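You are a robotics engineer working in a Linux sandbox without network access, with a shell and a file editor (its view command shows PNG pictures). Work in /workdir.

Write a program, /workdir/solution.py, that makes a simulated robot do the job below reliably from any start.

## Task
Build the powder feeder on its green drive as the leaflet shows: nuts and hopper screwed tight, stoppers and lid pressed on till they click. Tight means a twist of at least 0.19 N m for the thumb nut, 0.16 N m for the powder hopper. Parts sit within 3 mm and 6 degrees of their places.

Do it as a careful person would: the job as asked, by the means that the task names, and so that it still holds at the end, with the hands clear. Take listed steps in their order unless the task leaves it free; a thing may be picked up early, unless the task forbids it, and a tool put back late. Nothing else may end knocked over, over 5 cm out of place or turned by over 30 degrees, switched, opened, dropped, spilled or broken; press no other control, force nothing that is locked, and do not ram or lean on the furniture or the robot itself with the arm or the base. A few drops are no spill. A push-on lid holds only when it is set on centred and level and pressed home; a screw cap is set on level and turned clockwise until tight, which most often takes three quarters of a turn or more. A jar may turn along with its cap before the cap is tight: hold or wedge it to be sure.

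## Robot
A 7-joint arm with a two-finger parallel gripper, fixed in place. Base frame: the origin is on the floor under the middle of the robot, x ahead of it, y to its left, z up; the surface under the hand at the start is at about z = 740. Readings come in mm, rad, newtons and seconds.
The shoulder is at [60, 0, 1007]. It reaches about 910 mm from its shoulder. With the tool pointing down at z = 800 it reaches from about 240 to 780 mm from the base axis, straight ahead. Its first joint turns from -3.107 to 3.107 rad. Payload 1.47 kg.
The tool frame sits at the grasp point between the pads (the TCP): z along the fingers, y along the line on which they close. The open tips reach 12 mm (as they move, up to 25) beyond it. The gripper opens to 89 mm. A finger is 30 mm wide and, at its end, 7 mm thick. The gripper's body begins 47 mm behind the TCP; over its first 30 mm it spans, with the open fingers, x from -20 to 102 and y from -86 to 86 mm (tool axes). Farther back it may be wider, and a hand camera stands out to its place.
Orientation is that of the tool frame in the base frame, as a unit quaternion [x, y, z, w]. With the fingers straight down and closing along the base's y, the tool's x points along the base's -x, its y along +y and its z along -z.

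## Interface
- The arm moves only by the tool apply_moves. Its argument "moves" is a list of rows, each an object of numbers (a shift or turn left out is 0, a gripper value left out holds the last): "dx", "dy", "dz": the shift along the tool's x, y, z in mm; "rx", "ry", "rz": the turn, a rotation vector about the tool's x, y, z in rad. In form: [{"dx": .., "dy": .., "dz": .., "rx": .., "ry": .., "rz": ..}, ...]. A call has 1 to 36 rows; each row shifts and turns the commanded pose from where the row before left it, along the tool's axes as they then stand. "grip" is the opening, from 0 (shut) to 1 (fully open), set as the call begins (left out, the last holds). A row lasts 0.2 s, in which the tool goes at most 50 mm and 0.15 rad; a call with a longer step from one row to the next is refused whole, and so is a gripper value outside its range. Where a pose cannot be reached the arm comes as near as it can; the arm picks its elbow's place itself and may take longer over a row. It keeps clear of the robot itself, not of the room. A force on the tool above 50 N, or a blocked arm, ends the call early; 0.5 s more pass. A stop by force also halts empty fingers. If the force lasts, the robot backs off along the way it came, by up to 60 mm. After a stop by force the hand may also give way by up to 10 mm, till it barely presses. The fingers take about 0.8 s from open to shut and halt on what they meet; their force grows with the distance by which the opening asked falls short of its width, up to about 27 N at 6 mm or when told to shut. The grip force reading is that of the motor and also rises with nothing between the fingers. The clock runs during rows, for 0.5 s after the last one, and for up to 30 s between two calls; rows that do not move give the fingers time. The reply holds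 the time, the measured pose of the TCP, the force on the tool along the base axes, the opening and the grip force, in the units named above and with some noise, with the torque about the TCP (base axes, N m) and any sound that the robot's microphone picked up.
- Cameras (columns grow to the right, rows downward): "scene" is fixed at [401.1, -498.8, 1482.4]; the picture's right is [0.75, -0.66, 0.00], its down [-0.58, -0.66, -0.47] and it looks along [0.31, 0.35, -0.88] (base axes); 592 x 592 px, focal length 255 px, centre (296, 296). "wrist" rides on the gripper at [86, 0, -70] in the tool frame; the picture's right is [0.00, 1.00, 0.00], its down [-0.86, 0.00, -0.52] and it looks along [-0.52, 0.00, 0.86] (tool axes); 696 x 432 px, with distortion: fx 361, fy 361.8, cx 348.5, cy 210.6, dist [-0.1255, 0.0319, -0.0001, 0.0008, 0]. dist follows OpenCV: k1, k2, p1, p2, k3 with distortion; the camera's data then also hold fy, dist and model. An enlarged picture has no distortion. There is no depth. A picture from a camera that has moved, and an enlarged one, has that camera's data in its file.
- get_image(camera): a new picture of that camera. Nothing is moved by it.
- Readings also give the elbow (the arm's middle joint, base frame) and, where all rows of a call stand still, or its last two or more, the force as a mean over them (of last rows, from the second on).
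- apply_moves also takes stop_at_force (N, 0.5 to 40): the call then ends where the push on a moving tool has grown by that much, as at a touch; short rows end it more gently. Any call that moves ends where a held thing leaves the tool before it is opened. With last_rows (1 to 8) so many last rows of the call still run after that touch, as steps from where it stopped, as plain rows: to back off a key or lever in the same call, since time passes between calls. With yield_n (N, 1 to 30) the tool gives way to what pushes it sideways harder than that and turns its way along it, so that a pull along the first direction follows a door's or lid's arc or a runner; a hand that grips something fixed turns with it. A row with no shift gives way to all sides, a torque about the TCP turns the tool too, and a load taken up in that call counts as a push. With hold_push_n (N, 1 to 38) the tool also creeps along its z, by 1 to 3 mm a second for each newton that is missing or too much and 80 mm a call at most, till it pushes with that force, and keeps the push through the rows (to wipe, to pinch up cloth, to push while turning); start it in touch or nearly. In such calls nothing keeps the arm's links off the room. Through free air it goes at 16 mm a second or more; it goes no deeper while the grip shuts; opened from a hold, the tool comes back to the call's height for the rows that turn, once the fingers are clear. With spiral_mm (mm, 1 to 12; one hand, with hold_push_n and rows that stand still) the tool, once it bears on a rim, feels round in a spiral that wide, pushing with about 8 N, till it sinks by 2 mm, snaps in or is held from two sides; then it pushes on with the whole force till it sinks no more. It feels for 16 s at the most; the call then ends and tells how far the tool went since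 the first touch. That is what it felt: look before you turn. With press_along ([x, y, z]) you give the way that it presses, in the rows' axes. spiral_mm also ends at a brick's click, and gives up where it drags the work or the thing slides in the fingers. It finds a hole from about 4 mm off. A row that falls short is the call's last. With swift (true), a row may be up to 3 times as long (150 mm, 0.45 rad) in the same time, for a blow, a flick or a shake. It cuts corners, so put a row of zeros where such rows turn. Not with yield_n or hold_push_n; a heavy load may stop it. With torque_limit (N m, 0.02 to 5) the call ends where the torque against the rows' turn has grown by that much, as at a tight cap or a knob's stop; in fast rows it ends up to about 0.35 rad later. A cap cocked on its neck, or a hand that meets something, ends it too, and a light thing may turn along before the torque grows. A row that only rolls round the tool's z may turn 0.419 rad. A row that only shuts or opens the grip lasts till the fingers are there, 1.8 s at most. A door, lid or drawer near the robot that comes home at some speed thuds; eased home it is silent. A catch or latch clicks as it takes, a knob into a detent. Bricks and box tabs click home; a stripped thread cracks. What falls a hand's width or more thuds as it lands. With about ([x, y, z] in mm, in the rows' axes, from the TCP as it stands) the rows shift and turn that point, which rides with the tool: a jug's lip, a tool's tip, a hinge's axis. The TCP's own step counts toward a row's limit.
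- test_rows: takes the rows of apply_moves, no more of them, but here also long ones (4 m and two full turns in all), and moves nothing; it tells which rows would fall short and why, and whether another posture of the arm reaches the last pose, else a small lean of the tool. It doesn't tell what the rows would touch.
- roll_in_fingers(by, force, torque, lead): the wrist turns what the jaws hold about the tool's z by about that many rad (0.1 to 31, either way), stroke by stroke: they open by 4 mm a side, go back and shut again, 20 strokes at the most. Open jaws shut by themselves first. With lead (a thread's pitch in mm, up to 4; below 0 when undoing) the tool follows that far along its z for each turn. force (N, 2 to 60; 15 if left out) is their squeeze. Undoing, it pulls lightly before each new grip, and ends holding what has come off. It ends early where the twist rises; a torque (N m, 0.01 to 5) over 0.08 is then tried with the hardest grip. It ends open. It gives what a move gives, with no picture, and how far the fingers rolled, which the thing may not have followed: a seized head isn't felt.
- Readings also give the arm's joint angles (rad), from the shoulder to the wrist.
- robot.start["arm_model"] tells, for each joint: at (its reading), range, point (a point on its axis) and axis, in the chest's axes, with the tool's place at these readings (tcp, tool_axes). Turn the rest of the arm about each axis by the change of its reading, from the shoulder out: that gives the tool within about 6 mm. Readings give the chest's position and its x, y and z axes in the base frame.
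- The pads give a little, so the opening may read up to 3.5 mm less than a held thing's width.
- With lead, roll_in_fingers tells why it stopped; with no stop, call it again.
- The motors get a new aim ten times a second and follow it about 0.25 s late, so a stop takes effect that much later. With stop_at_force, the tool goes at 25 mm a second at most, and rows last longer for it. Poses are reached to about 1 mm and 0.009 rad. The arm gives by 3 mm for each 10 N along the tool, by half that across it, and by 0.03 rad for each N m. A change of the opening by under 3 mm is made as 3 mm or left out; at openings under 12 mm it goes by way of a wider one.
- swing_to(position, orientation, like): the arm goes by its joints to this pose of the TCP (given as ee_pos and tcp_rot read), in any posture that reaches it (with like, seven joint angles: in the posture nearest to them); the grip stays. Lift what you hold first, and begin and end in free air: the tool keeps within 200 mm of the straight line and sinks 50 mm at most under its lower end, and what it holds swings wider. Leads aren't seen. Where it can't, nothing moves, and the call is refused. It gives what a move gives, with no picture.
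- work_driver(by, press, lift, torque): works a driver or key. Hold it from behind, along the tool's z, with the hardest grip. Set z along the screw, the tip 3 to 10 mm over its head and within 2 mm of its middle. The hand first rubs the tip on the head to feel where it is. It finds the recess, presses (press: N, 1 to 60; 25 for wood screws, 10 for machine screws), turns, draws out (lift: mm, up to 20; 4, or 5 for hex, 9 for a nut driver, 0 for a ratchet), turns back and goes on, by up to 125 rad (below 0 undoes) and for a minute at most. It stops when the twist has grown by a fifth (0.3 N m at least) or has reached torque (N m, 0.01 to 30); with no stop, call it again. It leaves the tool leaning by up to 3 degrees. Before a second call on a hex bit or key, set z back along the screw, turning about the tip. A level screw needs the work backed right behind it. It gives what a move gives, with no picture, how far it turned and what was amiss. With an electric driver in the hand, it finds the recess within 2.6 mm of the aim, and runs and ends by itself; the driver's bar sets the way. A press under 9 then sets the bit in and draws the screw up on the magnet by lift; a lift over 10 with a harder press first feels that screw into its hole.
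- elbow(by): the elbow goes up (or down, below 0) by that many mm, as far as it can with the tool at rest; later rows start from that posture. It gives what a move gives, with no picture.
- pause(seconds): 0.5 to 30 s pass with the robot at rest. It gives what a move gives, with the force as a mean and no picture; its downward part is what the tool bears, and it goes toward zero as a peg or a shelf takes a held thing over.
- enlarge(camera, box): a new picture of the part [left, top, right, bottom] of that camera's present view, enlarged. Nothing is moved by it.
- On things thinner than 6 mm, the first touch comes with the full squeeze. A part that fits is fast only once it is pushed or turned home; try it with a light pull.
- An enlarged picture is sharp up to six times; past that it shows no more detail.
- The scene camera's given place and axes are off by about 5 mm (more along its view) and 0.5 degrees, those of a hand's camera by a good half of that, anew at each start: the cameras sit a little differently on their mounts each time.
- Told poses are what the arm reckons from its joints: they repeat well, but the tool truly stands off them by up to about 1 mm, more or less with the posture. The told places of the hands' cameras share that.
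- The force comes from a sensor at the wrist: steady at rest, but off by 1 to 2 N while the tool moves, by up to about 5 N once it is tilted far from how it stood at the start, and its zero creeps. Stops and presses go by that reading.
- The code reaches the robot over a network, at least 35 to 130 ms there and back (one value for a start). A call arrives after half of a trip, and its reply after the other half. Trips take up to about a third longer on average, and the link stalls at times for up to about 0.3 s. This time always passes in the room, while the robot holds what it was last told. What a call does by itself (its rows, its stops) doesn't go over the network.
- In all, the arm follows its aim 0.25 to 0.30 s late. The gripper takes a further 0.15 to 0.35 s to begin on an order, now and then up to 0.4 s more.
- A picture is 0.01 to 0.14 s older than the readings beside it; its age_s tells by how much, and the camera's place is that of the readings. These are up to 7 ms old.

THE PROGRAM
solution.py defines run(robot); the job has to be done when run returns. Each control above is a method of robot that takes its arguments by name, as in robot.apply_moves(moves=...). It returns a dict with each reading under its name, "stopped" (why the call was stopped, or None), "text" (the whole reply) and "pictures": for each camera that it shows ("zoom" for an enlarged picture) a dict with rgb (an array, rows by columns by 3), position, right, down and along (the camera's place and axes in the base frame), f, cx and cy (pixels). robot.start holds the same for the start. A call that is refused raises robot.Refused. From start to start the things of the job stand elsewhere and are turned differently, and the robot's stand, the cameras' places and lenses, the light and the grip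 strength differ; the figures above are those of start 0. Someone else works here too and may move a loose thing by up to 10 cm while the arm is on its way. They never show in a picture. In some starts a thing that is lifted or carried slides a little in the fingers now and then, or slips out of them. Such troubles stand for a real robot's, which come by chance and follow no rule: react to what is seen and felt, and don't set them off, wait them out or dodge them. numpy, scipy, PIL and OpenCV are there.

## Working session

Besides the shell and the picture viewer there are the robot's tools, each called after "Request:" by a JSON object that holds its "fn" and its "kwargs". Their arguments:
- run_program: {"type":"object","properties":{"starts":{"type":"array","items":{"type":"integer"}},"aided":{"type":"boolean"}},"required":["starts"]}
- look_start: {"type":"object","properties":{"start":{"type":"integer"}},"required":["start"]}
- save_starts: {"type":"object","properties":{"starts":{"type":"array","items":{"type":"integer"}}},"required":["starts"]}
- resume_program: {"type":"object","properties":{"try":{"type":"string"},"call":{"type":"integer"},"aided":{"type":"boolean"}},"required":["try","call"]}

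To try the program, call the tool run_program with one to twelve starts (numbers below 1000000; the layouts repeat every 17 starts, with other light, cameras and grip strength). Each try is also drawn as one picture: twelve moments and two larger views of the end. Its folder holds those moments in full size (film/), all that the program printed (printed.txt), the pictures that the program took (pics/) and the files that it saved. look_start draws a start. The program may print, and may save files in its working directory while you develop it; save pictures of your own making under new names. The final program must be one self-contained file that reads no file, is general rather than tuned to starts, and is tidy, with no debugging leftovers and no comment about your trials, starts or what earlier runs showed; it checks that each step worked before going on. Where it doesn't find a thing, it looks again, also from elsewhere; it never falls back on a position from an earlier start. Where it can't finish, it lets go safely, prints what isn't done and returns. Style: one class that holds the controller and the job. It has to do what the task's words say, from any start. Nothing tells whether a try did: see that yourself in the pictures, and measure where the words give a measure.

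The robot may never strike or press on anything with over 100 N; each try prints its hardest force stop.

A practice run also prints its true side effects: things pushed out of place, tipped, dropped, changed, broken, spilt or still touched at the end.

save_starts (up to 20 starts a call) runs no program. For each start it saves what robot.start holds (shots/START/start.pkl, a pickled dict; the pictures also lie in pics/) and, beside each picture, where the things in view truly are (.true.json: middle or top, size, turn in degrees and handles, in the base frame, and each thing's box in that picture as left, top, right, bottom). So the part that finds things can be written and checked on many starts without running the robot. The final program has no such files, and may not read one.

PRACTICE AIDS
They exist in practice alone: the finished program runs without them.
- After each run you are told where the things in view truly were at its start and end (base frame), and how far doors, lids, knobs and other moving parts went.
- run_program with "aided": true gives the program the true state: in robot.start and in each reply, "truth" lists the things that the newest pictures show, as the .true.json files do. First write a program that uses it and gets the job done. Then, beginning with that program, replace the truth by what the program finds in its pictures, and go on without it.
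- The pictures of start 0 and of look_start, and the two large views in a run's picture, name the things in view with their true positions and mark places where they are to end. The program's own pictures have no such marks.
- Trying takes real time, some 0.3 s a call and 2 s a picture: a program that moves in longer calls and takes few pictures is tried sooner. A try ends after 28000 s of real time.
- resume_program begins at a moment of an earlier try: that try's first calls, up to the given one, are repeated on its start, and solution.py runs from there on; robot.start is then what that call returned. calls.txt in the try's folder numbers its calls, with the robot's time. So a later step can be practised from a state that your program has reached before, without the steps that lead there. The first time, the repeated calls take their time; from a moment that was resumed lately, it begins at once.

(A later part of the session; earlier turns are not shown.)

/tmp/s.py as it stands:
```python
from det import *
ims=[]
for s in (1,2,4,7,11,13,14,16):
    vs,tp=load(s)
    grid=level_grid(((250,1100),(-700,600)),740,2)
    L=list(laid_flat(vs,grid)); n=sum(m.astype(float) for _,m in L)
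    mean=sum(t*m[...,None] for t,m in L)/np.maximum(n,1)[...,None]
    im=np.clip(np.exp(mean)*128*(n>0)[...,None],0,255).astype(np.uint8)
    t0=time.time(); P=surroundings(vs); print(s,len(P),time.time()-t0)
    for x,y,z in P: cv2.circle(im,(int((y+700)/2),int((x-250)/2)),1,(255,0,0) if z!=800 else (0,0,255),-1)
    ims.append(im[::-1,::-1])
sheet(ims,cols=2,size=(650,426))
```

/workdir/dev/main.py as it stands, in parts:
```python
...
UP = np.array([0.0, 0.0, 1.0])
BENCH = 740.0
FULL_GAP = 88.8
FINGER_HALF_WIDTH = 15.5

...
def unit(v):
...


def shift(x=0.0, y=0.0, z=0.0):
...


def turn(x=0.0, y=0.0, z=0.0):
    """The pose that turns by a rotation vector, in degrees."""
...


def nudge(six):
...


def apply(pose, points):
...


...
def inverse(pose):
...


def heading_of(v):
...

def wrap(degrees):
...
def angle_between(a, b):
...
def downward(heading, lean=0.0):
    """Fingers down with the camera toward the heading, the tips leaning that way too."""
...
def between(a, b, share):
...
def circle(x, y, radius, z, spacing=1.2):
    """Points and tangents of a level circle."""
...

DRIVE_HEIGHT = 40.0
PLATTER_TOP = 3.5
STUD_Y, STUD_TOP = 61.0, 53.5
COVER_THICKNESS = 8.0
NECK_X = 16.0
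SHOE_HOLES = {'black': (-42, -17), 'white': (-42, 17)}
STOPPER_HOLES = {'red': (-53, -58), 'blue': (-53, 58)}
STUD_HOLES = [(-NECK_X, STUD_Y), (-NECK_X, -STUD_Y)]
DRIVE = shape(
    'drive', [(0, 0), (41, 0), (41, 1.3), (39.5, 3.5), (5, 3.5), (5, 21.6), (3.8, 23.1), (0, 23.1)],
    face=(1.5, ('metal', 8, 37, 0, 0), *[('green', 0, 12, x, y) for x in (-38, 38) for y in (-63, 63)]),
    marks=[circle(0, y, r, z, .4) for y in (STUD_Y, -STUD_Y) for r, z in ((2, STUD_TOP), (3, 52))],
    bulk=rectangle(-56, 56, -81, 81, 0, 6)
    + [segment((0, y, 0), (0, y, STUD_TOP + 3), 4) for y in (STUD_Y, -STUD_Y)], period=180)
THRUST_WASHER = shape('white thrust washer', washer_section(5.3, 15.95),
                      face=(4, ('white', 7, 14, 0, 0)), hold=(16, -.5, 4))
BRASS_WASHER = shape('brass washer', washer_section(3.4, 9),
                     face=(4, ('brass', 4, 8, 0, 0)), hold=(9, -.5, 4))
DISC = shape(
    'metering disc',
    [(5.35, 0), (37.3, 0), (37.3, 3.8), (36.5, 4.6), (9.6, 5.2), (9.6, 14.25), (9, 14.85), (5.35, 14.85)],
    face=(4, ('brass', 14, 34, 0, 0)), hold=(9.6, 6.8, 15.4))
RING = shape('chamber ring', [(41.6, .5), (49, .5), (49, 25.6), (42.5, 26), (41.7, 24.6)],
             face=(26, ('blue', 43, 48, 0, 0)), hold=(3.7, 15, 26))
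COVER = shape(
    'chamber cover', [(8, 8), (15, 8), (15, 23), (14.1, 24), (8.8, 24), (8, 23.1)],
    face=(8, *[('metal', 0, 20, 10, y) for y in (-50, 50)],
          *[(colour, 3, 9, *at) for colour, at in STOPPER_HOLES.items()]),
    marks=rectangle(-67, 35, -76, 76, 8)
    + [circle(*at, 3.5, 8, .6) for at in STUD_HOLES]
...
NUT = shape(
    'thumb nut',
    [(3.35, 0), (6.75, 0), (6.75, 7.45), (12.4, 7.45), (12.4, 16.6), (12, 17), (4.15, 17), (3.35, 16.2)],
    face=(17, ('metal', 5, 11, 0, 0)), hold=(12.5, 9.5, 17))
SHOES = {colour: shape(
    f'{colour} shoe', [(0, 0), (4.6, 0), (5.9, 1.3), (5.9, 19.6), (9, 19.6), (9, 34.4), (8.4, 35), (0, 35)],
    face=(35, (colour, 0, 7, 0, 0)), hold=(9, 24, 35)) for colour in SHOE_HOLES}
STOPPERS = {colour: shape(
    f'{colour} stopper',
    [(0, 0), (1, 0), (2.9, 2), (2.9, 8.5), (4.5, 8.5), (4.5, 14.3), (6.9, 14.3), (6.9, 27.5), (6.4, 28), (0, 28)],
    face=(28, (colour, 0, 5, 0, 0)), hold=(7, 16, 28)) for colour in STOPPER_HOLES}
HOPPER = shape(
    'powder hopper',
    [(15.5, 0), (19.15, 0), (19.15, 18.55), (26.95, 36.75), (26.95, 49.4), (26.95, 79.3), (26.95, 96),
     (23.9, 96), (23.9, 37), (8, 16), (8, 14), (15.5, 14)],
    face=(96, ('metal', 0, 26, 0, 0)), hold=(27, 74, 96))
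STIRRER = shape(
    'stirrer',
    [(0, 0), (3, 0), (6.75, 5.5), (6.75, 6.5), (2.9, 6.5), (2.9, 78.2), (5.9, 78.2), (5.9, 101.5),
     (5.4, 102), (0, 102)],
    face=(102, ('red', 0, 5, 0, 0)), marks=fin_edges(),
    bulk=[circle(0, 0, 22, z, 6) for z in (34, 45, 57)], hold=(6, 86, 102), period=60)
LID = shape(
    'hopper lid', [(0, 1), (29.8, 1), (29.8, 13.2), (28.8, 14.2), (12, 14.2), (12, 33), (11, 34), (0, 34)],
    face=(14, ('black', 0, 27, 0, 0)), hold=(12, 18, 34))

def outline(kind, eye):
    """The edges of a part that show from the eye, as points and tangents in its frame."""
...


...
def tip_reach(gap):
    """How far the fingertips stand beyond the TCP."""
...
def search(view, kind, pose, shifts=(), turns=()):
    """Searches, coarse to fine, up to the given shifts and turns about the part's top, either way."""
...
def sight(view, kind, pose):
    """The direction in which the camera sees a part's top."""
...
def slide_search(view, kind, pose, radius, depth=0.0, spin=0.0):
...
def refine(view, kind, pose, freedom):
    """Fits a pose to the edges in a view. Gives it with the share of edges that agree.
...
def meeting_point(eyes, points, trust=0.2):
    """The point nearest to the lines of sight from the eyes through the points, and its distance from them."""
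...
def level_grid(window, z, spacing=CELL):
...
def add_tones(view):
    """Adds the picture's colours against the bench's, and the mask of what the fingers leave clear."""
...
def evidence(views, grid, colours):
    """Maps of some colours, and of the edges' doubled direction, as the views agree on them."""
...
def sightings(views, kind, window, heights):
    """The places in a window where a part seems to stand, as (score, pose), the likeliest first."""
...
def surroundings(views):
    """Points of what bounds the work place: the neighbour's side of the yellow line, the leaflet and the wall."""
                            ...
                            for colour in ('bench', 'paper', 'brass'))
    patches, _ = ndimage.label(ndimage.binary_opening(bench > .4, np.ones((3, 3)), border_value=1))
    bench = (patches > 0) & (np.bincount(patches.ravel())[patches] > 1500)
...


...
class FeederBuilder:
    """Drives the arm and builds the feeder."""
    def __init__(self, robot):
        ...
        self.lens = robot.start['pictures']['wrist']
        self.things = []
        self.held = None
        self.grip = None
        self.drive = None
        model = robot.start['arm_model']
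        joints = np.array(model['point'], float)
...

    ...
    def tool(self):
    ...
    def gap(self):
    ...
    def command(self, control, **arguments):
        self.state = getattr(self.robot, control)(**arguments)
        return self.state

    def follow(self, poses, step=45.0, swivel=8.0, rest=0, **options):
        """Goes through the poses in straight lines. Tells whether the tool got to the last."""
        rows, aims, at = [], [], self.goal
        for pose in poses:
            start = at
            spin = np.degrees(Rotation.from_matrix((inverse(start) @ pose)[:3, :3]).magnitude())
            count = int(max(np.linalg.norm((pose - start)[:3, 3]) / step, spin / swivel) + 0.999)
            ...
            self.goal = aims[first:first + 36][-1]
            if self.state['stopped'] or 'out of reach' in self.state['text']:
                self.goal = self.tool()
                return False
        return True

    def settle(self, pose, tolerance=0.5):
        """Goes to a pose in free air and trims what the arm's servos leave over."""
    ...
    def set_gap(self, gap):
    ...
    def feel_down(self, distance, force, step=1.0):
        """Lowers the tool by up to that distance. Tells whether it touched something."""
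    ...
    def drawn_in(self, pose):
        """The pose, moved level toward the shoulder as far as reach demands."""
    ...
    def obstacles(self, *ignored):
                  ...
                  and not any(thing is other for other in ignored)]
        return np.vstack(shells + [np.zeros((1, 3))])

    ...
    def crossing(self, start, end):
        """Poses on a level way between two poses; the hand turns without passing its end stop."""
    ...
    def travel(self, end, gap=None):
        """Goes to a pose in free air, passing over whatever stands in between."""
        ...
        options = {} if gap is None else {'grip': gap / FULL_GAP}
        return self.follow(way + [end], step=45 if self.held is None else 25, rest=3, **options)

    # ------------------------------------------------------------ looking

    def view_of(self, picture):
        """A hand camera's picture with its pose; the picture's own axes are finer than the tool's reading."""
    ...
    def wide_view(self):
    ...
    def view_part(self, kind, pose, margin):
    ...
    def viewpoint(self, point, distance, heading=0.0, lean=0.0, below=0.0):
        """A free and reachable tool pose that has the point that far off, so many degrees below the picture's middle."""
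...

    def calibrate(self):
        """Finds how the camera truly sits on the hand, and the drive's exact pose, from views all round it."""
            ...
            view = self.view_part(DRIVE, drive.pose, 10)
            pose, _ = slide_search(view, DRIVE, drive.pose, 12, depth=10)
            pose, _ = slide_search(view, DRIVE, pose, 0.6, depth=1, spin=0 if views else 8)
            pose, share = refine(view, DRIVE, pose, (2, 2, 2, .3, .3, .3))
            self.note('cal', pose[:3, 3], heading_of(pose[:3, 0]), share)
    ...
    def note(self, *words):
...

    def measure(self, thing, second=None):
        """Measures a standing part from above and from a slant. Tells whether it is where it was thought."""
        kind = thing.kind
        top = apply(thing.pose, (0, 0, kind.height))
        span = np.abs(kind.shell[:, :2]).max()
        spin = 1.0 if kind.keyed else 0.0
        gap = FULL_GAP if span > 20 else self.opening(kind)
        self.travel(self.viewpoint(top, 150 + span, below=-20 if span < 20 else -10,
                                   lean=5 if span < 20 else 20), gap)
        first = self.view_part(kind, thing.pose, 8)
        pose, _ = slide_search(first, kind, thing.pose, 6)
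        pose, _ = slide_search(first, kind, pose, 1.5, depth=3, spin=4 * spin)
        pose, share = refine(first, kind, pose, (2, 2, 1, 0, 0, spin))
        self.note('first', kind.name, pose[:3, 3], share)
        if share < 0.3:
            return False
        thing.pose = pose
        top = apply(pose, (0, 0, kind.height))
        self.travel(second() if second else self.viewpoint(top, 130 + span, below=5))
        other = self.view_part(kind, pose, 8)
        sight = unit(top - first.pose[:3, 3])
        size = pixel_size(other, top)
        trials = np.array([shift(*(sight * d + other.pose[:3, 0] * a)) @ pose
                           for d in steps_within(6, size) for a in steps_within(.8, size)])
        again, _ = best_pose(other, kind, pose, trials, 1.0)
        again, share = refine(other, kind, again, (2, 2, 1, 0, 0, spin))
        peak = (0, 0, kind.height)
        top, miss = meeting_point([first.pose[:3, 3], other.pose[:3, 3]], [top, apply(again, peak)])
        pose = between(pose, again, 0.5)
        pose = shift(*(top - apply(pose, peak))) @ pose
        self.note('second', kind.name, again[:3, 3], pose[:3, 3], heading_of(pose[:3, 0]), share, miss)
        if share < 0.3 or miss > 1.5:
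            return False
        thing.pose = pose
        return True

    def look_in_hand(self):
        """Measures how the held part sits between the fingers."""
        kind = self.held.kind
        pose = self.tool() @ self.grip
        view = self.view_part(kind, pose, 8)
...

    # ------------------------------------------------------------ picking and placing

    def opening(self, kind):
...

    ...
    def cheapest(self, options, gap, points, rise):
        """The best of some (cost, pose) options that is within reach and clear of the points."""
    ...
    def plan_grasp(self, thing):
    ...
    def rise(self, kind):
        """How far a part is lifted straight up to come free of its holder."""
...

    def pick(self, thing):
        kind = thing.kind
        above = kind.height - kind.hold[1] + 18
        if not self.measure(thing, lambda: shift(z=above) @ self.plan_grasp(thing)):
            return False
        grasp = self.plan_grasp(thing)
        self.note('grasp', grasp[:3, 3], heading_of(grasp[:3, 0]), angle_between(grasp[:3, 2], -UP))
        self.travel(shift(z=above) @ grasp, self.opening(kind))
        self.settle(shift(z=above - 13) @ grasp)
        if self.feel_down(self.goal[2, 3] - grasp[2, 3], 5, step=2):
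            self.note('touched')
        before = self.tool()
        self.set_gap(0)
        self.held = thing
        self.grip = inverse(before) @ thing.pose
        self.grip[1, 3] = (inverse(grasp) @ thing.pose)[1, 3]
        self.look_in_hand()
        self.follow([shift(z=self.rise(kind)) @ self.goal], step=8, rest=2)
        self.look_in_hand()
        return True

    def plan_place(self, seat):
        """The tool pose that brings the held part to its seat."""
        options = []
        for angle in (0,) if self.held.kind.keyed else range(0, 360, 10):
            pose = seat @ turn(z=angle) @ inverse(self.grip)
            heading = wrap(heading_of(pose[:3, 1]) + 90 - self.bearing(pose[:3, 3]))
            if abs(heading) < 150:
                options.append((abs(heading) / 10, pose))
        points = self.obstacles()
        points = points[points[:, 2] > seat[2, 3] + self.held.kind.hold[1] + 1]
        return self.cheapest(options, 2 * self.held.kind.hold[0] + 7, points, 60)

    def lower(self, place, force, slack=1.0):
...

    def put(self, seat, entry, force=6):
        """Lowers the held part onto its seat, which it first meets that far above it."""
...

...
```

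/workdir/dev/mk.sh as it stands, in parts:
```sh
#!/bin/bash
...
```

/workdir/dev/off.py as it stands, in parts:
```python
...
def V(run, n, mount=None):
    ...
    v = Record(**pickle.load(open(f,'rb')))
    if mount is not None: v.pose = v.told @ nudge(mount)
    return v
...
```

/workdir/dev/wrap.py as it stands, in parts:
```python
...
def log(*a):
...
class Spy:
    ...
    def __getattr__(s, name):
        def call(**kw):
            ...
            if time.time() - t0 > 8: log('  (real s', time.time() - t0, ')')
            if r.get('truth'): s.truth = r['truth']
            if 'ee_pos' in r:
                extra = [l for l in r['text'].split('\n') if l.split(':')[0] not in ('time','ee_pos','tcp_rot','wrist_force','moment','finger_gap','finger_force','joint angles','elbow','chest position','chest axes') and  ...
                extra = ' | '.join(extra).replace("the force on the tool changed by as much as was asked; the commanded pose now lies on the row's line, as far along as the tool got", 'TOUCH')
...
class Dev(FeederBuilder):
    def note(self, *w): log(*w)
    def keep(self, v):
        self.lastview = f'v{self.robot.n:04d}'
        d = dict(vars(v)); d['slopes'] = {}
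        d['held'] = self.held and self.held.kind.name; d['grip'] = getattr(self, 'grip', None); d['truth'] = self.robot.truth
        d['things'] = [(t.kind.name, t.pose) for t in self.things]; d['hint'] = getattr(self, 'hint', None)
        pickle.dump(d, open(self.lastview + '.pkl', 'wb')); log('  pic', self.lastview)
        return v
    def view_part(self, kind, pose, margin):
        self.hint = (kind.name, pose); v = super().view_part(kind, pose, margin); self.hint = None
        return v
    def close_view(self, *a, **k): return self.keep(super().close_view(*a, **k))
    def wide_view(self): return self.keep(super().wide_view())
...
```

View /workdir/pics/a.png

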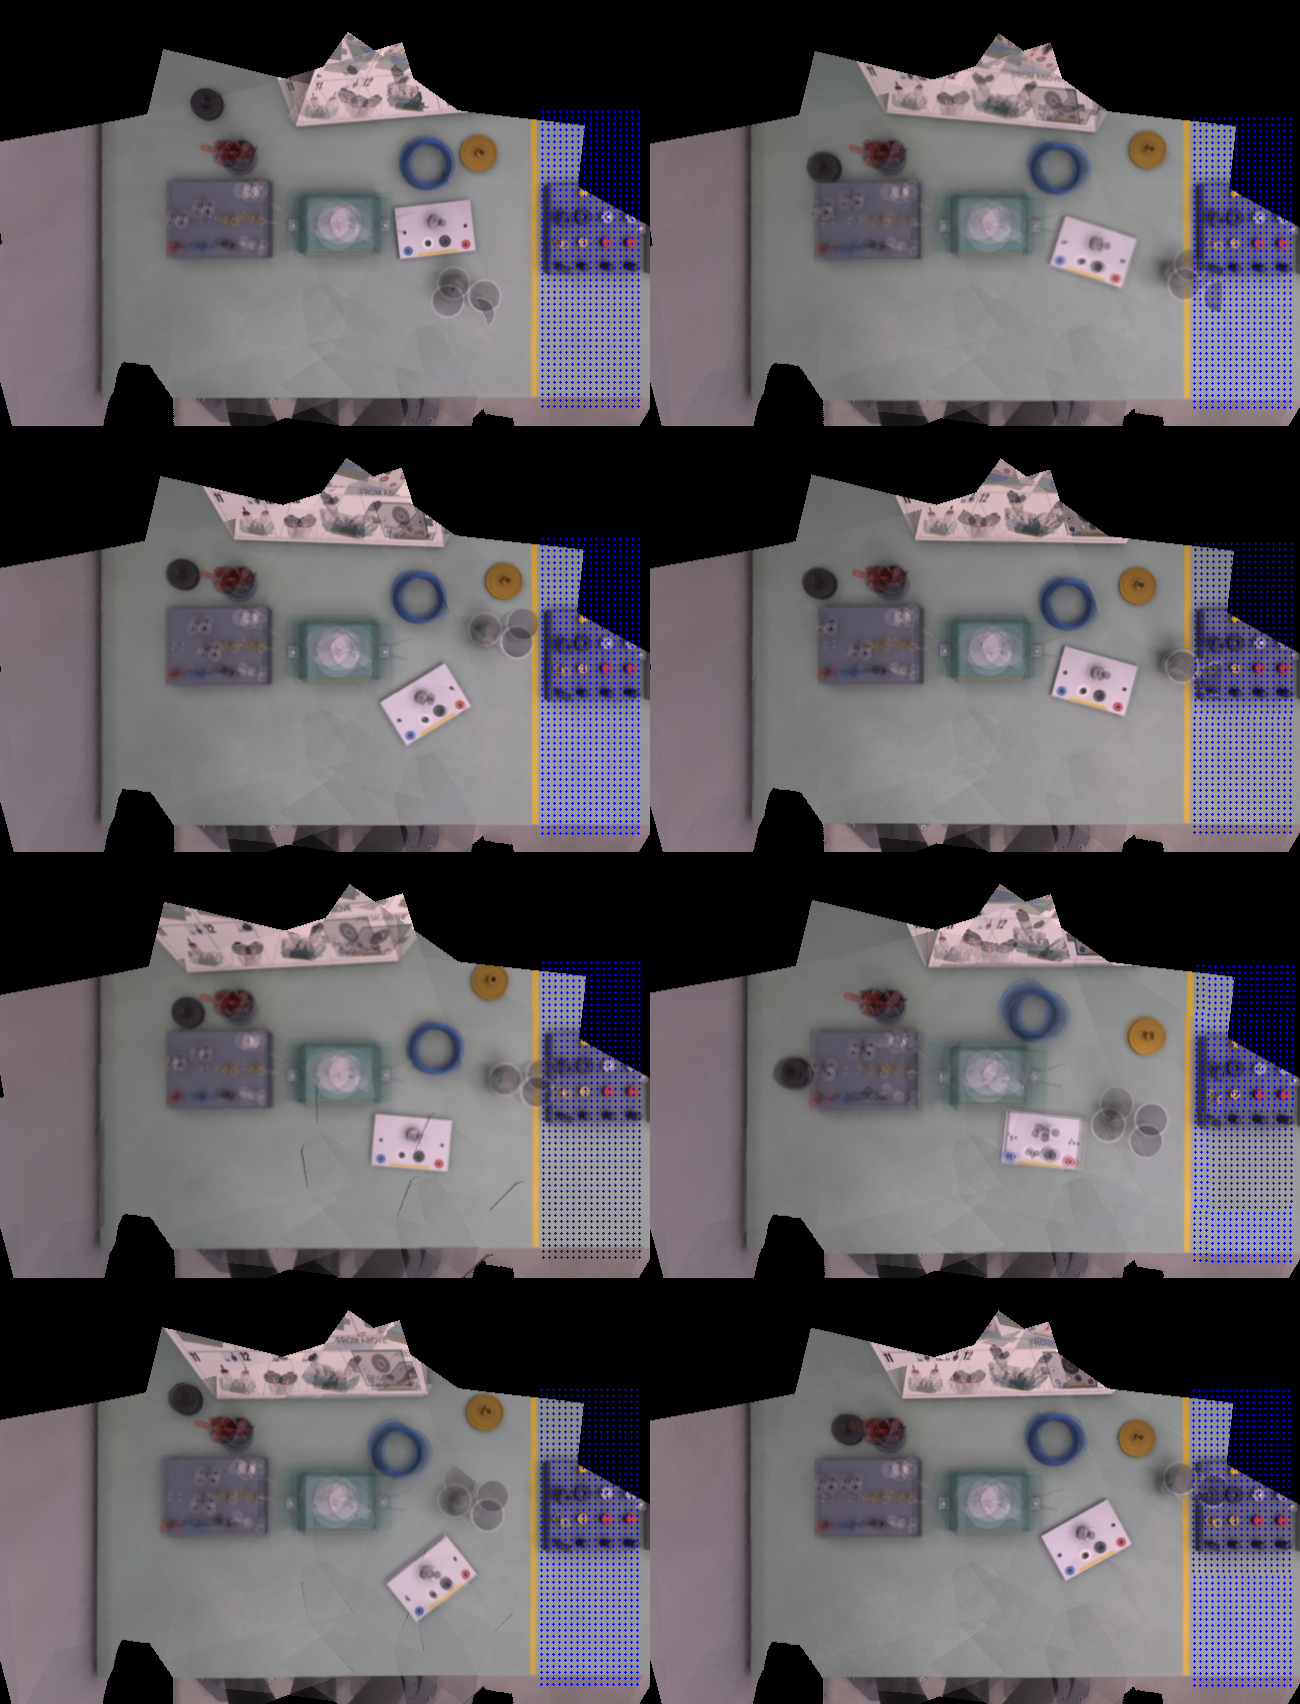

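```bash
cd /workdir && sed -i 's/ndimage.binary_opening(bench > .4, np.ones((3, 3)), border_value=1)/ndimage.binary_opening(bench > .4, np.ones((3, 3)))/' dev/main.py && dev/py /tmp/s.py
```

```text
1 3279 0.030350446701049805
2 3580 0.028808116912841797
4 3625 0.02906036376953125
7 3430 0.02877640724182129
11 3597 0.028807878494262695
13 3449 0.029512643814086914
14 3663 0.029929399490356445
16 3513 0.02823162078857422
```

View /workdir/pics/a.png

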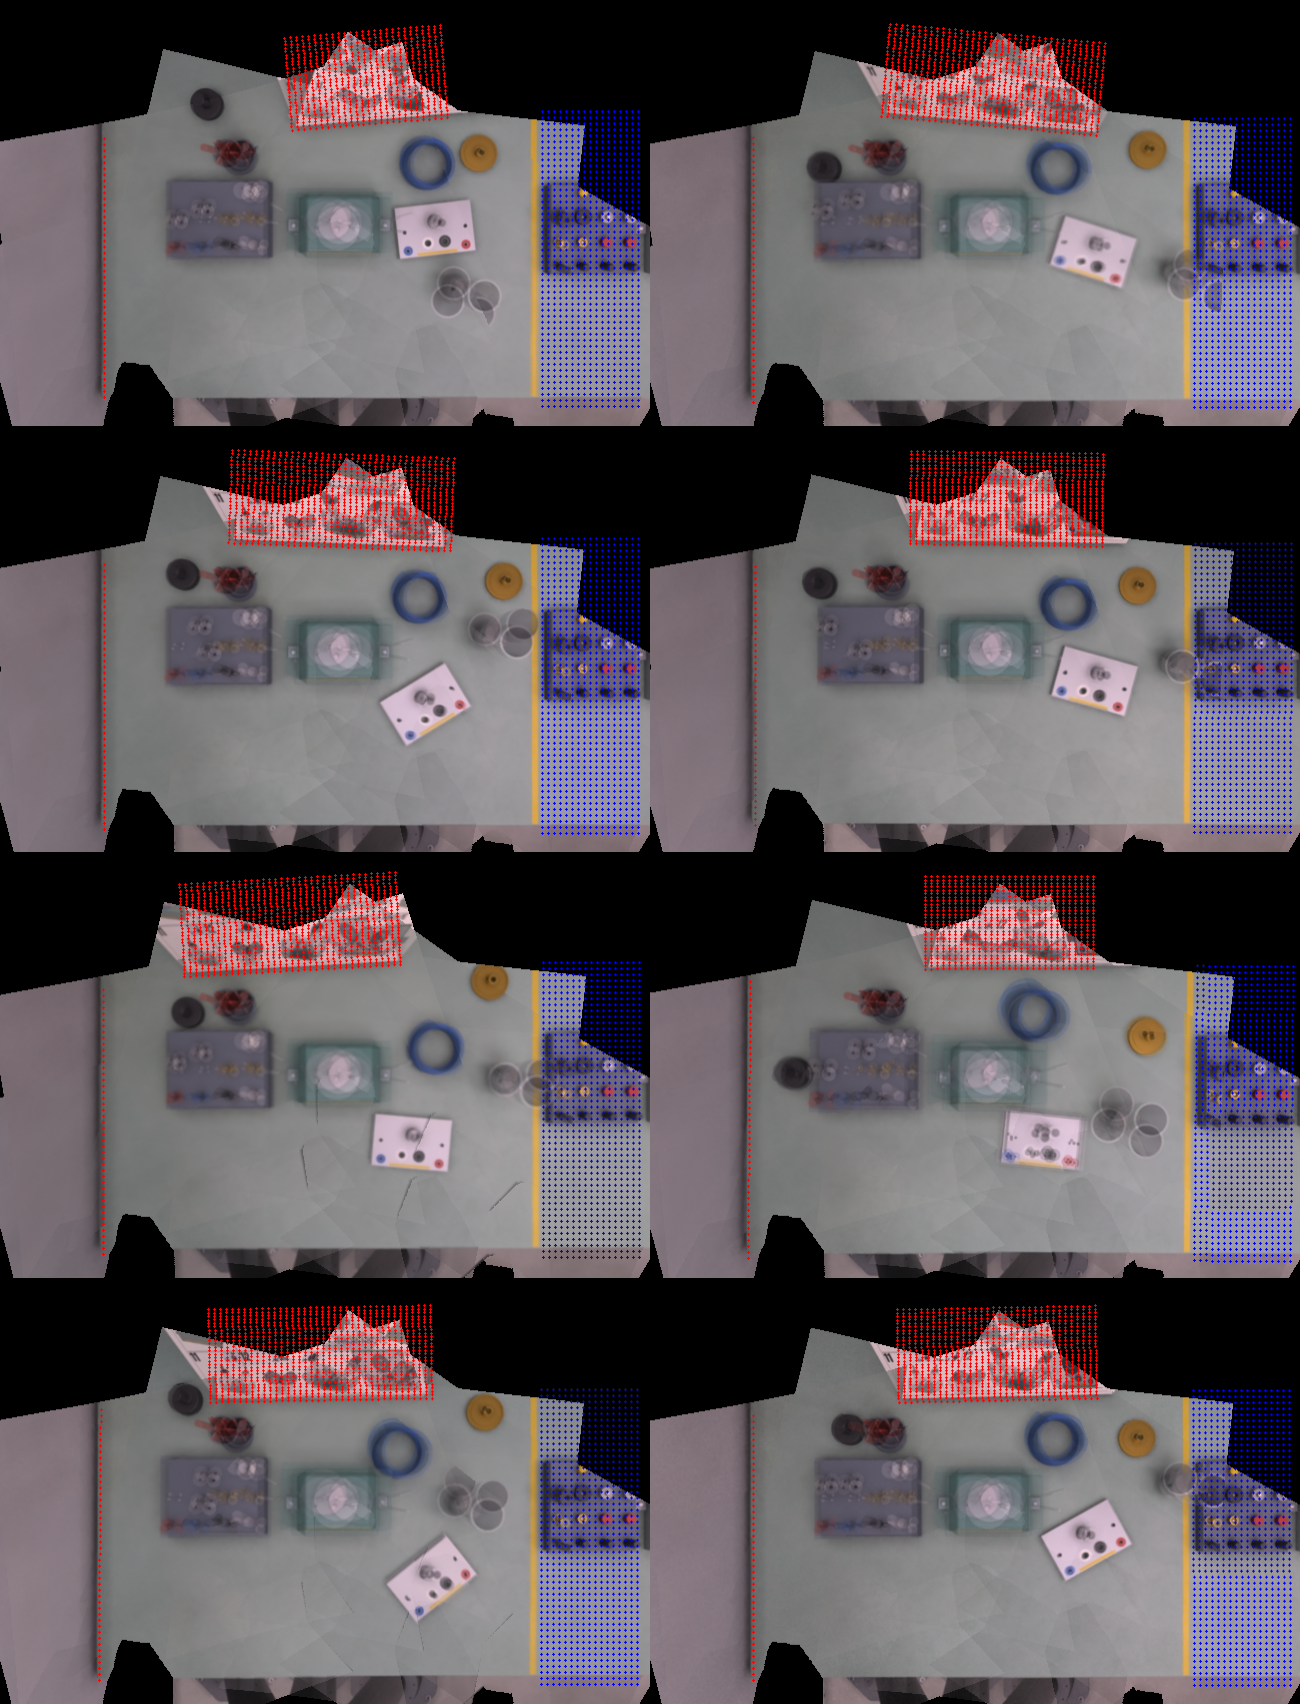

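```bash
cd /workdir && python3 - <<'E'
s=open('dev/main.py').read()

s=s.replace('''def outline(kind, eye):''','''# The plainest things come first: what stands where they do cannot be another part.
KIT = [DRIVE, COVER, RING, DISC, HOPPER, LID, STIRRER, THRUST_WASHER, SHOES['white'], *STOPPERS.values(),
       BRASS_WASHER, BRASS_WASHER, NUT, NUT, SHOES['black']]


def outline(kind, eye):''')
s=s.replace('''        self.things = []
        self.held = None
        self.grip = None
        self.drive = None
''','''        self.things = [Record(kind=kind, pose=None, fitted=False, misses=[]) for kind in KIT]
        self.drive = self.things[0]
        self.room = self.holders = np.zeros((1, 3))
        self.held = self.grip = self.seen = None
        self.clicked = False
''')
s=s.replace('''        self.state = getattr(self.robot, control)(**arguments)
        return self.state
''','''        self.state = getattr(self.robot, control)(**arguments)
        self.clicked |= 'heard: snap' in self.state['text'] or 'heard: click' in self.state['text']

    def check_hold(self):
        """Raises LookupError if the held part has left the fingers."""
        if self.held and self.gap() < 2 * self.held.kind.hold[0] - 3.8:
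            thing, self.held, self.goal = self.held, None, self.tool()
            raise LookupError(f'the {thing.kind.name} slipped out of the fingers')
''')
s=s.replace('''            if self.state['stopped'] or 'out of reach' in self.state['text']:
                self.goal = self.tool()
                return False
''','''            self.check_hold()
            if self.state['stopped'] or 'out of reach' in self.state['text']:
                self.goal = self.tool()
                return False
''')
s=s.replace("return np.vstack(shells + [np.zeros((1, 3))])","return np.vstack(shells + [self.room, self.holders])")
s=s.replace('''        return self.follow(way + [end], step=45 if self.held is None else 25, rest=3, **options)
''','''        self.follow(way + [end], step=45 if self.held is None else 25, rest=3, **options)
        if self.state['stopped']:
            self.follow([], rest=5)
            raise LookupError('the way was blocked')
''')

a=s.index('    def calibrate(self):')
s=s[:a]+'''    def look_round(self, aside=0.0):
        """Wide pictures of the whole work place, from six places high above it."""
        views = []
        for radius, lean, bearings in ((640, 42, (14, -9, -32)), (500, 25, (-34, -8, 18))):
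            for bearing in bearings:
                self.travel(shift(*self.shoulder[:2]) @ turn(z=bearing + aside)
                            @ shift(radius, 0, LOOKOUT) @ downward(0, lean), FULL_GAP)
                views.append(add_tones(self.wide_view()))
        return views

    def is_free(self, point):
        """Tells whether a point lies on the own part of the bench, and not over another thing."""
        for thing in self.things:
            if thing.pose is not None:
                local, shell = apply(inverse(thing.pose), point)[:2], thing.kind.shell[:, :2]
                if (((local > shell.min(0)) & (local < shell.max(0))).all() if thing.kind.keyed
                        else np.linalg.norm(local) < np.linalg.norm(shell, axis=1).max() + 3):
                    return False
        return np.linalg.norm((self.room - point)[:, :2], axis=1).min() > 10

    def locate(self, views):
        """Finds all things that are still loose in the views."""
        loose = [thing for thing in self.things if not thing.fitted]
        for thing in loose:
            thing.pose = None
        for thing in loose:
            kind = thing.kind
            heights = [DRIVE_HEIGHT] if kind is DRIVE else [0] if kind is COVER else np.arange(0, 33, 4)
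            for score, pose in sightings(views, kind, WITHIN_REACH, BENCH + np.array(heights)):
                misses = sum(np.linalg.norm((pose - miss)[:2, 3]) < 8 for miss in thing.misses)
                if score > 0.12 and misses < 2 and self.is_free(pose[:3, 3]):
                    thing.pose = pose
                    self.note('found', kind.name, pose[:3, 3], heading_of(pose[:3, 0]), score)
                    break

    def survey(self):
        """Finds the drive, the parts and what bounds the work place, and calibrates the hand camera."""
        pose = shift(560, 0, LOOKOUT) @ downward(0, 10)
        self.command('swing_to', position=pose[:3, 3].tolist(), like=[0, 0, 0, 1.9, 0, 1.1, 0],
                     orientation=Rotation.from_matrix(pose[:3, :3]).as_quat().tolist())
        self.goal = self.tool()
        views = []
        for aside in (0, -6, 4):
            views += self.look_round(aside)
            self.room = surroundings(views)
            self.locate(views)
            if all(thing.pose is not None for thing in self.things):
                break
        if self.drive.pose is None:
            raise RuntimeError('the drive was not found')
        self.calibrate()
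        self.drive.fitted = True
        for view in views:
            view.pose = view.told @ nudge(self.mount)
        self.room = surroundings(views)
        self.locate(views)
        grid = level_grid(WITHIN_REACH, BENCH + TRAY_HEIGHT, 6)
        tray = ndimage.binary_opening(evidence(views, grid, ['tray'])[0]['tray'] > .5, np.ones((3, 3)))
        cups = [apply(thing.pose, circle(0, 0, 28, 41, 6)[0]) for thing in self.things
                if thing.kind is STIRRER and thing.pose is not None]
        self.holders = np.vstack([self.holders, grid[tray], *cups])

'''+s[a:]
s=s.replace('''            pose, _ = slide_search(view, DRIVE, drive.pose, 12, depth=10)
            pose, _ = slide_search(view, DRIVE, pose, 0.6, depth=1, spin=0 if views else 8)
''','''            pose = slide_search(view, DRIVE, drive.pose, 12, depth=10)
            pose = slide_search(view, DRIVE, pose, 0.6, depth=1, spin=0 if views else 8)
''')
s=s.replace('''FULL_GAP = 88.8
''','''LOOKOUT = BENCH + 330
WITHIN_REACH = ((380, 980), (-560, 560))
FULL_GAP = 88.8
''').replace("DRIVE_HEIGHT = 40.0\n","DRIVE_HEIGHT = 40.0\nTRAY_HEIGHT = 22.0\n")

a=s.index('    def measure(self, thing, second=None):'); b=s.index('    # ------------------------------------------------------------ picking and placing')
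s=s[:a]+'''    def measure(self, thing, second=None):
        """Measures a standing part from above and from a slant. Tells whether it is where it was thought."""
        kind = thing.kind
        peak = (0, 0, kind.height)
        span = np.abs(kind.shell[:, :2]).max()
        freedom = (2, 2, 1, 0, 0, 1 if kind.period else 0)
        self.travel(self.viewpoint(apply(thing.pose, peak), 150 + span, below=-20 if span < 20 else -10,
                                   lean=5 if span < 20 else 20), FULL_GAP if span > 20 else self.opening(kind))
        first = self.view_part(kind, thing.pose, 10)
        pose = slide_search(first, kind, thing.pose, 8)
        if kind.period:
            pose = search(first, kind, pose, turns=[(6 if kind.keyed else kind.period / 2) * UP])
        pose = slide_search(first, kind, pose, 1.5, depth=5, spin=2 if kind.period else 0)
        pose, share = refine(first, kind, pose, freedom)
        self.note('first', kind.name, pose[:3, 3], share)
        if share < 0.35:
            return False
        thing.pose = pose
        self.travel(second() if second else self.viewpoint(apply(pose, peak), 130 + span, below=5))
        other = self.view_part(kind, pose, 8)
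        again = search(other, kind, pose, [7 * sight(first, kind, pose), other.pose[:3, 0]])
        again, share = refine(other, kind, again, freedom)
        top, miss = meeting_point([first.pose[:3, 3], other.pose[:3, 3]], [apply(pose, peak), apply(again, peak)])
        pose = between(pose, again, 0.5)
        pose = shift(*(top - apply(pose, peak))) @ pose
        self.note('second', kind.name, again[:3, 3], pose[:3, 3], heading_of(pose[:3, 0]), share, miss)
        if share < 0.3 or miss > 1.5:
            return False
        thing.pose = pose
        return True

    def seen_in_hand(self, expected, play):
        """Where the picture shows the held part in the tool frame, if it shows within that play of the expected."""
        kind = self.held.kind
        view = self.view_part(kind, self.tool() @ expected, 6 + play)
        pose, closing = view.tool @ expected, view.tool[:3, 1]
        ray = sight(view, kind, pose)
        pose = search(view, kind, pose, [play * np.cross(ray, closing), play * ray, closing], [2 * play * closing])
        pose, share = refine(view, kind, pose, (2, 2, 2, 2, 2, 1 if kind.period else 0))
        change = inverse(view.tool) @ pose @ inverse(expected)
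        self.note('in hand', kind.name, apply(inverse(view.tool) @ pose - expected, (0, 0, kind.height)),
                  Rotation.from_matrix(change[:3, :3]).as_rotvec(degrees=True), share)
        return inverse(view.tool) @ pose if share > 0.3 else None

    def has_slid(self):
        """Looks whether the held part has moved in the fingers, and takes its new place if so."""
        seen = self.seen_in_hand(self.seen, 6)
        if seen is None:
            return False
        top = (0, 0, self.held.kind.height)
        slide = apply(seen, top) - apply(self.seen, top)
        ray = unit(apply(seen, top) - self.camera[:3, 3])
        slide -= 0.7 * (slide @ ray) * ray
        if np.linalg.norm(slide) < 0.5 and angle_between(seen[:3, 2], self.seen[:3, 2]) < 1.5:
            return False
        self.note('SLID')
        self.grip = seen @ inverse(self.seen) @ self.grip
        self.seen = seen
        return True

    def height_over(self, kind, seat, guess):
        """Measures, from where the hand is, how far a part stands above its seat."""
        pose = seat @ shift(z=guess)
        view = self.view_part(kind, pose, 10)
        pose = search(view, kind, pose, [7 * UP, 1.5 * view.pose[:3, 0]])
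        pose, share = refine(view, kind, pose, (.5, .5, 2, 0, 0, kind.keyed))
        peak = (0, 0, kind.height)
        top, miss = meeting_point([view.pose[:3, 3], apply(seat, (0, 0, 300))],
                                  [apply(pose, peak), apply(seat, peak)], 0.001)
        self.note('height', kind.name, (pose - seat)[:3, 3], top - apply(seat, peak), share, miss)
        if share < 0.25 or miss > 1.5:
            raise LookupError(f'the {kind.name} does not show in its place')
        return top[2] - apply(seat, peak)[2]

'''+s[b:]

a=s.index('    def pick(self, thing):'); b=s.index('    def plan_place(')
s=s[:a]+'''    def pick(self, thing):
        kind = thing.kind
        above = kind.height - kind.hold[1] + 18
        if thing.pose is None:
            raise LookupError(f'the {kind.name} was not found')
        if not self.measure(thing, lambda: shift(z=above) @ self.plan_grasp(thing)):
            thing.misses.append(thing.pose)
            raise LookupError(f'the {kind.name} is not where it was seen')
        grasp = self.plan_grasp(thing)
        self.note('grasp', grasp[:3, 3], heading_of(grasp[:3, 0]), angle_between(grasp[:3, 2], -UP))
        self.travel(shift(z=above) @ grasp, self.opening(kind))
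        self.settle(shift(z=above - 13) @ grasp, 0.7)
        self.feel_down(self.goal[2, 3] - grasp[2, 3], 5, step=2)
        if self.tool()[2, 3] > grasp[2, 3] + 2.5:
            raise LookupError(f'the fingers met something on their way round the {kind.name}')
        before = self.tool()
        self.set_gap(0)
        if abs(self.gap() - 2 * kind.hold[0]) > 3:
            raise LookupError(f'the fingers missed the {kind.name}')
        self.held, self.clicked = thing, False
        self.grip = inverse(before) @ thing.pose
        self.grip[1, 3] = (inverse(grasp) @ thing.pose)[1, 3]
        self.seen = self.seen_in_hand(self.grip, 1.5)
        if self.seen is None:
            self.held = None
            raise LookupError(f'the {kind.name} does not sit in the fingers as it should')
        top = (0, 0, kind.height)
        self.grip[1, 3] += (apply(self.seen, top) - apply(self.grip, top))[1]
        self.follow([shift(z=self.rise(kind)) @ self.goal], step=8, rest=2)

'''+s[b:]

a=s.index('    def put(self, seat, entry, force=6):')
s=s[:a]+'''    def put(self, seat, entry):
        """Lowers the held part onto its seat, which it first meets that far above it."""
        self.travel(shift(z=entry + 15) @ self.plan_place(seat))
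        for spiral in (2.5, 4, 4):
            self.has_slid()
            place = self.plan_place(seat)
            self.note('place', place[:3, 3], heading_of(place[:3, 0]), angle_between(place[:3, 2], -UP))
            self.settle(shift(z=entry + 3) @ place)
            left = self.lower(place, 5)
            if left > 3:
                self.note('blocked', left, (self.tool() @ self.grip)[:3, 3] - seat[:3, 3])
                self.follow([], rest=10, hold_push_n=8, spiral_mm=spiral, press_along=(-self.goal[2, :3]).tolist())
                self.goal = self.tool()
                left = self.lower(place, 5)
            self.note('short by', left, (self.tool() @ self.grip)[:3, 3] - seat[:3, 3])
            if left <= 3:
                return
            self.follow([shift(z=entry + 10 - left) @ self.goal], step=6, rest=3)
        raise RuntimeError(f'the {self.held.kind.name} does not go into its place')

    def release(self):
        """Opens the fingers a little and draws them up off the part."""
        thing, self.held = self.held, None
        thing.pose = self.tool() @ self.grip
        self.set_gap(2 * thing.kind.hold[0] + 7)
        self.follow([shift(z=thing.kind.height - thing.kind.hold[1] + 20) @ self.goal], step=10, rest=3)

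    def start_over(self, attempt):
        """After a mishap: frees the hand and finds the loose things anew."""
        if self.held:
            self.put_back()
        self.goal = self.tool()
        self.set_gap(min(self.gap() + 10, FULL_GAP))
        self.follow([self.drawn_in(shift(z=50) @ self.goal)], step=15)
        self.locate(self.look_round((0, -6, 4)[attempt % 3]))

    def put_back(self):
        """Sets the held part down where it was taken from."""
        place = self.plan_place(self.held.pose)
        self.travel(shift(z=self.rise(self.held.kind)) @ place)
        self.lower(place, 5)
        self.release()

    def fit(self, kind, seat, entry, rest=0.0):
        """Fetches a part and sets it on its seat, over which it comes to rest that high. Gives the thing."""
        thing = next(thing for thing in self.things if thing.kind is kind and not thing.fitted)
        for attempt in range(6):
            try:
                self.pick(thing)
                self.put(seat @ shift(z=rest), entry)
                self.release()
                height = self.height_over(kind, seat, rest)
                if height > rest + 2:
                    raise LookupError(f'the {kind.name} sits too high')
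                thing.pose, thing.fitted = seat @ shift(z=height if rest else 0), True
                return thing
            except LookupError as mishap:
                print(f'Looking again: {mishap}.')
                self.note('MISHAP', mishap)
                self.start_over(attempt)
        raise RuntimeError(f'the {kind.name} could not be fitted')

    # ------------------------------------------------------------ pressing and screwing

    def press_home(self, thing, seat):
        """Presses a part down with the shut fingertips until it clicks."""
        kind = thing.kind
        top = apply(seat, (0, 0, kind.height))
        poses = [(abs(heading) / 10, shift(*top) @ downward(self.bearing(top) + heading) @ shift(z=-tip_reach(0)))
                 for heading in range(-90, 91, 15)]
        pose = self.cheapest(poses, 0, self.obstacles(thing), 30)
        self.travel(shift(z=20) @ pose, 0)
        for force in (26, 32, 38):
            self.settle(shift(z=7) @ pose, 0.8)
            self.feel_down(24, force, step=1.5)
            if self.clicked:
                break
        self.follow([shift(z=30) @ pose], step=10, rest=3)
        if self.height_over(kind, seat, 0) > 1.2 or not self.clicked:
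            raise RuntimeError(f'the {kind.name} did not click home')
        thing.pose = seat

    def straddle(self, thing):
        """Sets the open fingers upright round a part on its thread."""
        kind = thing.kind
        pose = (shift(*apply(thing.pose, (0, 0, kind.hold[1] - 3))) @ downward(self.bearing(thing.pose[:3, 3]))
                @ shift(z=-tip_reach(2 * kind.hold[0])))
        if np.linalg.norm((pose - self.tool())[:3, 3]) > 8:
            above = kind.height - kind.hold[1] + 15
            self.travel(shift(z=above) @ pose, self.opening(kind))
            self.feel_down(above, 8, step=4)
        else:
            self.goal = self.tool()
            self.follow(self.crossing(self.goal, pose), step=5)
        self.settle(pose, 0.6)

    def unwind(self):
        """Rolls the open hand back to the middle of its range, and raises the elbow again."""
        self.goal = self.tool()
        wound = np.degrees(self.state['joint angles'][6])
        self.follow([self.goal @ turn(z=-wound * share) for share in (0.5, 1)], swivel=16)
        self.raise_elbow()

    def raise_elbow(self):
        if abs(self.state['joint angles'][2]) > 0.45:
            self.command('elbow', by=150)
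            self.goal = self.tool()

    def screw(self, thing, seat, lead, needed=0.0):
        """Turns a part down its thread till it is tighter than needed or, with no need, nearly down."""
        kind, torque, tight = thing.kind, 0.25 if needed else 0.1, False
        for _ in range(9):
            self.straddle(thing)
            height = self.height_over(kind, seat, (thing.pose - seat)[2, 3])
            thing.pose = seat @ shift(z=height)
            if height < 1.2 and (tight or not needed):
                self.follow([shift(z=kind.height - kind.hold[1] + 20) @ self.goal], step=10)
                return
            if tight:
                raise RuntimeError(f'the {kind.name} jams on its thread')
            angle = 2 * np.pi * max(height - (0 if needed else 0.8), 0) / lead + (5 if needed else 0)
            self.command('roll_in_fingers', by=float(angle), force=15, torque=torque, lead=lead)
            tight = 'rose to the torque' in self.state['text']
            thing.pose = seat @ shift(z=max(height - self.state['fingers rolled'] * lead / (2 * np.pi), 0))
            if needed and height < 0.3:
                torque = max(torque - 0.025, needed + 0.015)
            self.unwind()
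        raise RuntimeError(f'the {kind.name} does not get tight')

    # ------------------------------------------------------------ the job

    def build_chamber(self):
        drive = self.drive.pose
        self.fit(THRUST_WASHER, drive @ shift(z=PLATTER_TOP), entry=20)
        self.fit(DISC, drive @ shift(z=PLATTER_TOP + THRUST_WASHER.height), entry=16)
        self.fit(RING, drive, entry=14)
        self.fit(COVER, drive @ shift(NECK_X, 0, RING.height), entry=28)

    def bolt_cover(self):
        """One nut tightened alone would lever the cover up, so the first is only run down at first."""
        seats = [self.drive.pose @ shift(0, y, RING.height + COVER_THICKNESS) for y in (STUD_Y, -STUD_Y)]
        for seat in seats:
            self.fit(BRASS_WASHER, seat, entry=20)
        nuts = []
        for seat, needed in zip(seats, (0.0, NUT_TORQUE)):
            seat = seat @ shift(z=BRASS_WASHER.height)
            nuts.append((self.fit(NUT, seat, entry=10, rest=6.4), seat))
            self.screw(*nuts[-1], lead=1.0, needed=needed)
        for nut in nuts:
            self.screw(*nut, lead=1.0, needed=NUT_TORQUE)
        cover = self.things[1]
        planned = cover.pose
        if not self.measure(cover) or np.linalg.norm((cover.pose - planned)[:3, 3]) > 2.5:
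            cover.pose = planned
        cover.pose[2, 3] = planned[2, 3]

    def plug_cover(self):
        cover = self.things[1].pose
        for colour, hole in SHOE_HOLES.items():
            self.fit(SHOES[colour], cover @ shift(*hole, COVER_THICKNESS - 19), entry=19)
        for colour, hole in STOPPER_HOLES.items():
            seat = cover @ shift(*hole, 0.5)
            self.press_home(self.fit(STOPPERS[colour], seat, entry=8, rest=1.8), seat)

    def mount_hopper(self):
        seat = self.things[1].pose @ shift(z=COVER_THICKNESS + 2)
        self.screw(self.fit(HOPPER, seat, entry=12, rest=3.3), seat, lead=2.0, needed=HOPPER_TORQUE)
        self.fit(STIRRER, seat @ shift(z=14), entry=84)
        self.press_home(self.fit(LID, seat @ shift(z=88), entry=29, rest=1.3), seat @ shift(z=88))

    def run(self):
        stages = [('finding the kit', self.survey),
                  ('thrust washer, disc, ring and cover', self.build_chamber),
                  ('brass washers and thumb nuts', self.bolt_cover),
                  ('shoes and stoppers', self.plug_cover),
                  ('hopper, stirrer and lid', self.mount_hopper)]
        try:
            while stages:
                stages[0][1]()
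                self.note('STAGE', stages.pop(0)[0])
            print('The feeder is built.')
        except (RuntimeError, LookupError, self.robot.Refused) as reason:
            print(f'Stopped: {reason}. Not done: ' + '; '.join(name for name, _ in stages) + '.')
        self.withdraw()

    def withdraw(self):
        if self.held:
            self.put_back()
        self.goal = self.tool()
        self.follow([self.drawn_in(shift(z=40) @ self.goal)], step=15)
        self.travel(shift(520, 0, LOOKOUT) @ downward(0, 10), FULL_GAP)


def run(robot):
    FeederBuilder(robot).run()
'''
s=s.replace("NECK_X = 16.0\n","NECK_X = 16.0\nNUT_TORQUE, HOPPER_TORQUE = 0.19, 0.16\n")
open('dev/main.py','w').write(s)
E
cat > dev/exp.py <<'E'
def run(robot):
    b = Dev(Spy(robot))
    try: b.run()
    except Exception:
        import traceback; log(traceback.format_exc()); print(traceback.format_exc()[-600:])
    b.robot.get_image(camera='scene'); b.wide_view()
E
python3 - <<'E'
s=open('/workdir/dev/wrap.py').read()
s=s.replace("    def note(self, *w): log(*w)\n","""    def note(self, *w):
        log(*w)
        if w[0] == 'STAGE': self.save(w[1].split()[0].strip(','))
        if w[0] == 'MISHAP': self.save(f'mishap{self.robot.n}')
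        if w[0] in ('in hand', 'height', 'second') and self.robot.truth:
            T = self.robot.truth; T = T['things'] if isinstance(T, dict) else T
            for t in T:
                if NAMES.get(t['name'], t['name']) == w[1]:
                    log('     true', t['centre'], t['foot_top_z'], 'tilt', t['tilt'], 'yaw', t['yaw'], *(['in tool', apply(inverse(self.tool()), t['centre'])] if self.held else []))
    def pick(self, thing):
        self.save(f'pick{self.robot.n}'); log('PICK', thing.kind.name); return super().pick(thing)
""")
s=s.replace("d = dict(vars(v)); d['slopes'] = {}","d = dict(vars(v)); d['slopes'] = {}; d['rgb'] = cv2.imencode('.png', v.rgb)[1]")
open('/workdir/dev/wrap.py','w').write(s)
s=open('/workdir/dev/off.py').read()
s=s.replace("    if mount is not None","    if v.rgb.ndim < 3: v.rgb = cv2.imdecode(v.rgb, 1)\n    if mount is not None")
open('/workdir/dev/off.py','w').write(s)
E
dev/mk.sh; grep -n "best_pose\|blur_for" solution.py; python3 -m pyflakes solution.py 2>/dev/null | head; df -h /workdir | tail -1; du -sh runs
```

```text
/dev/vda        252G  2.2G   79G   3% /
759M	runs
```

```bash
cd /workdir && python3 - <<'E'
s=open('dev/wrap.py').read()
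s=s.replace("            if r.get('truth'): s.truth = r['truth']\n","            if r.get('truth'): s.truth = r['truth']\n            if name == 'roll_in_fingers' and 'fingers rolled' not in r: log('KEYS', list(r)); r['fingers rolled'] = float(r['text'].split('fingers rolled:')[1].split()[0])\n")
open('dev/wrap.py','w').write(s)
E
dev/mk.sh
```

```text
(no output)
```

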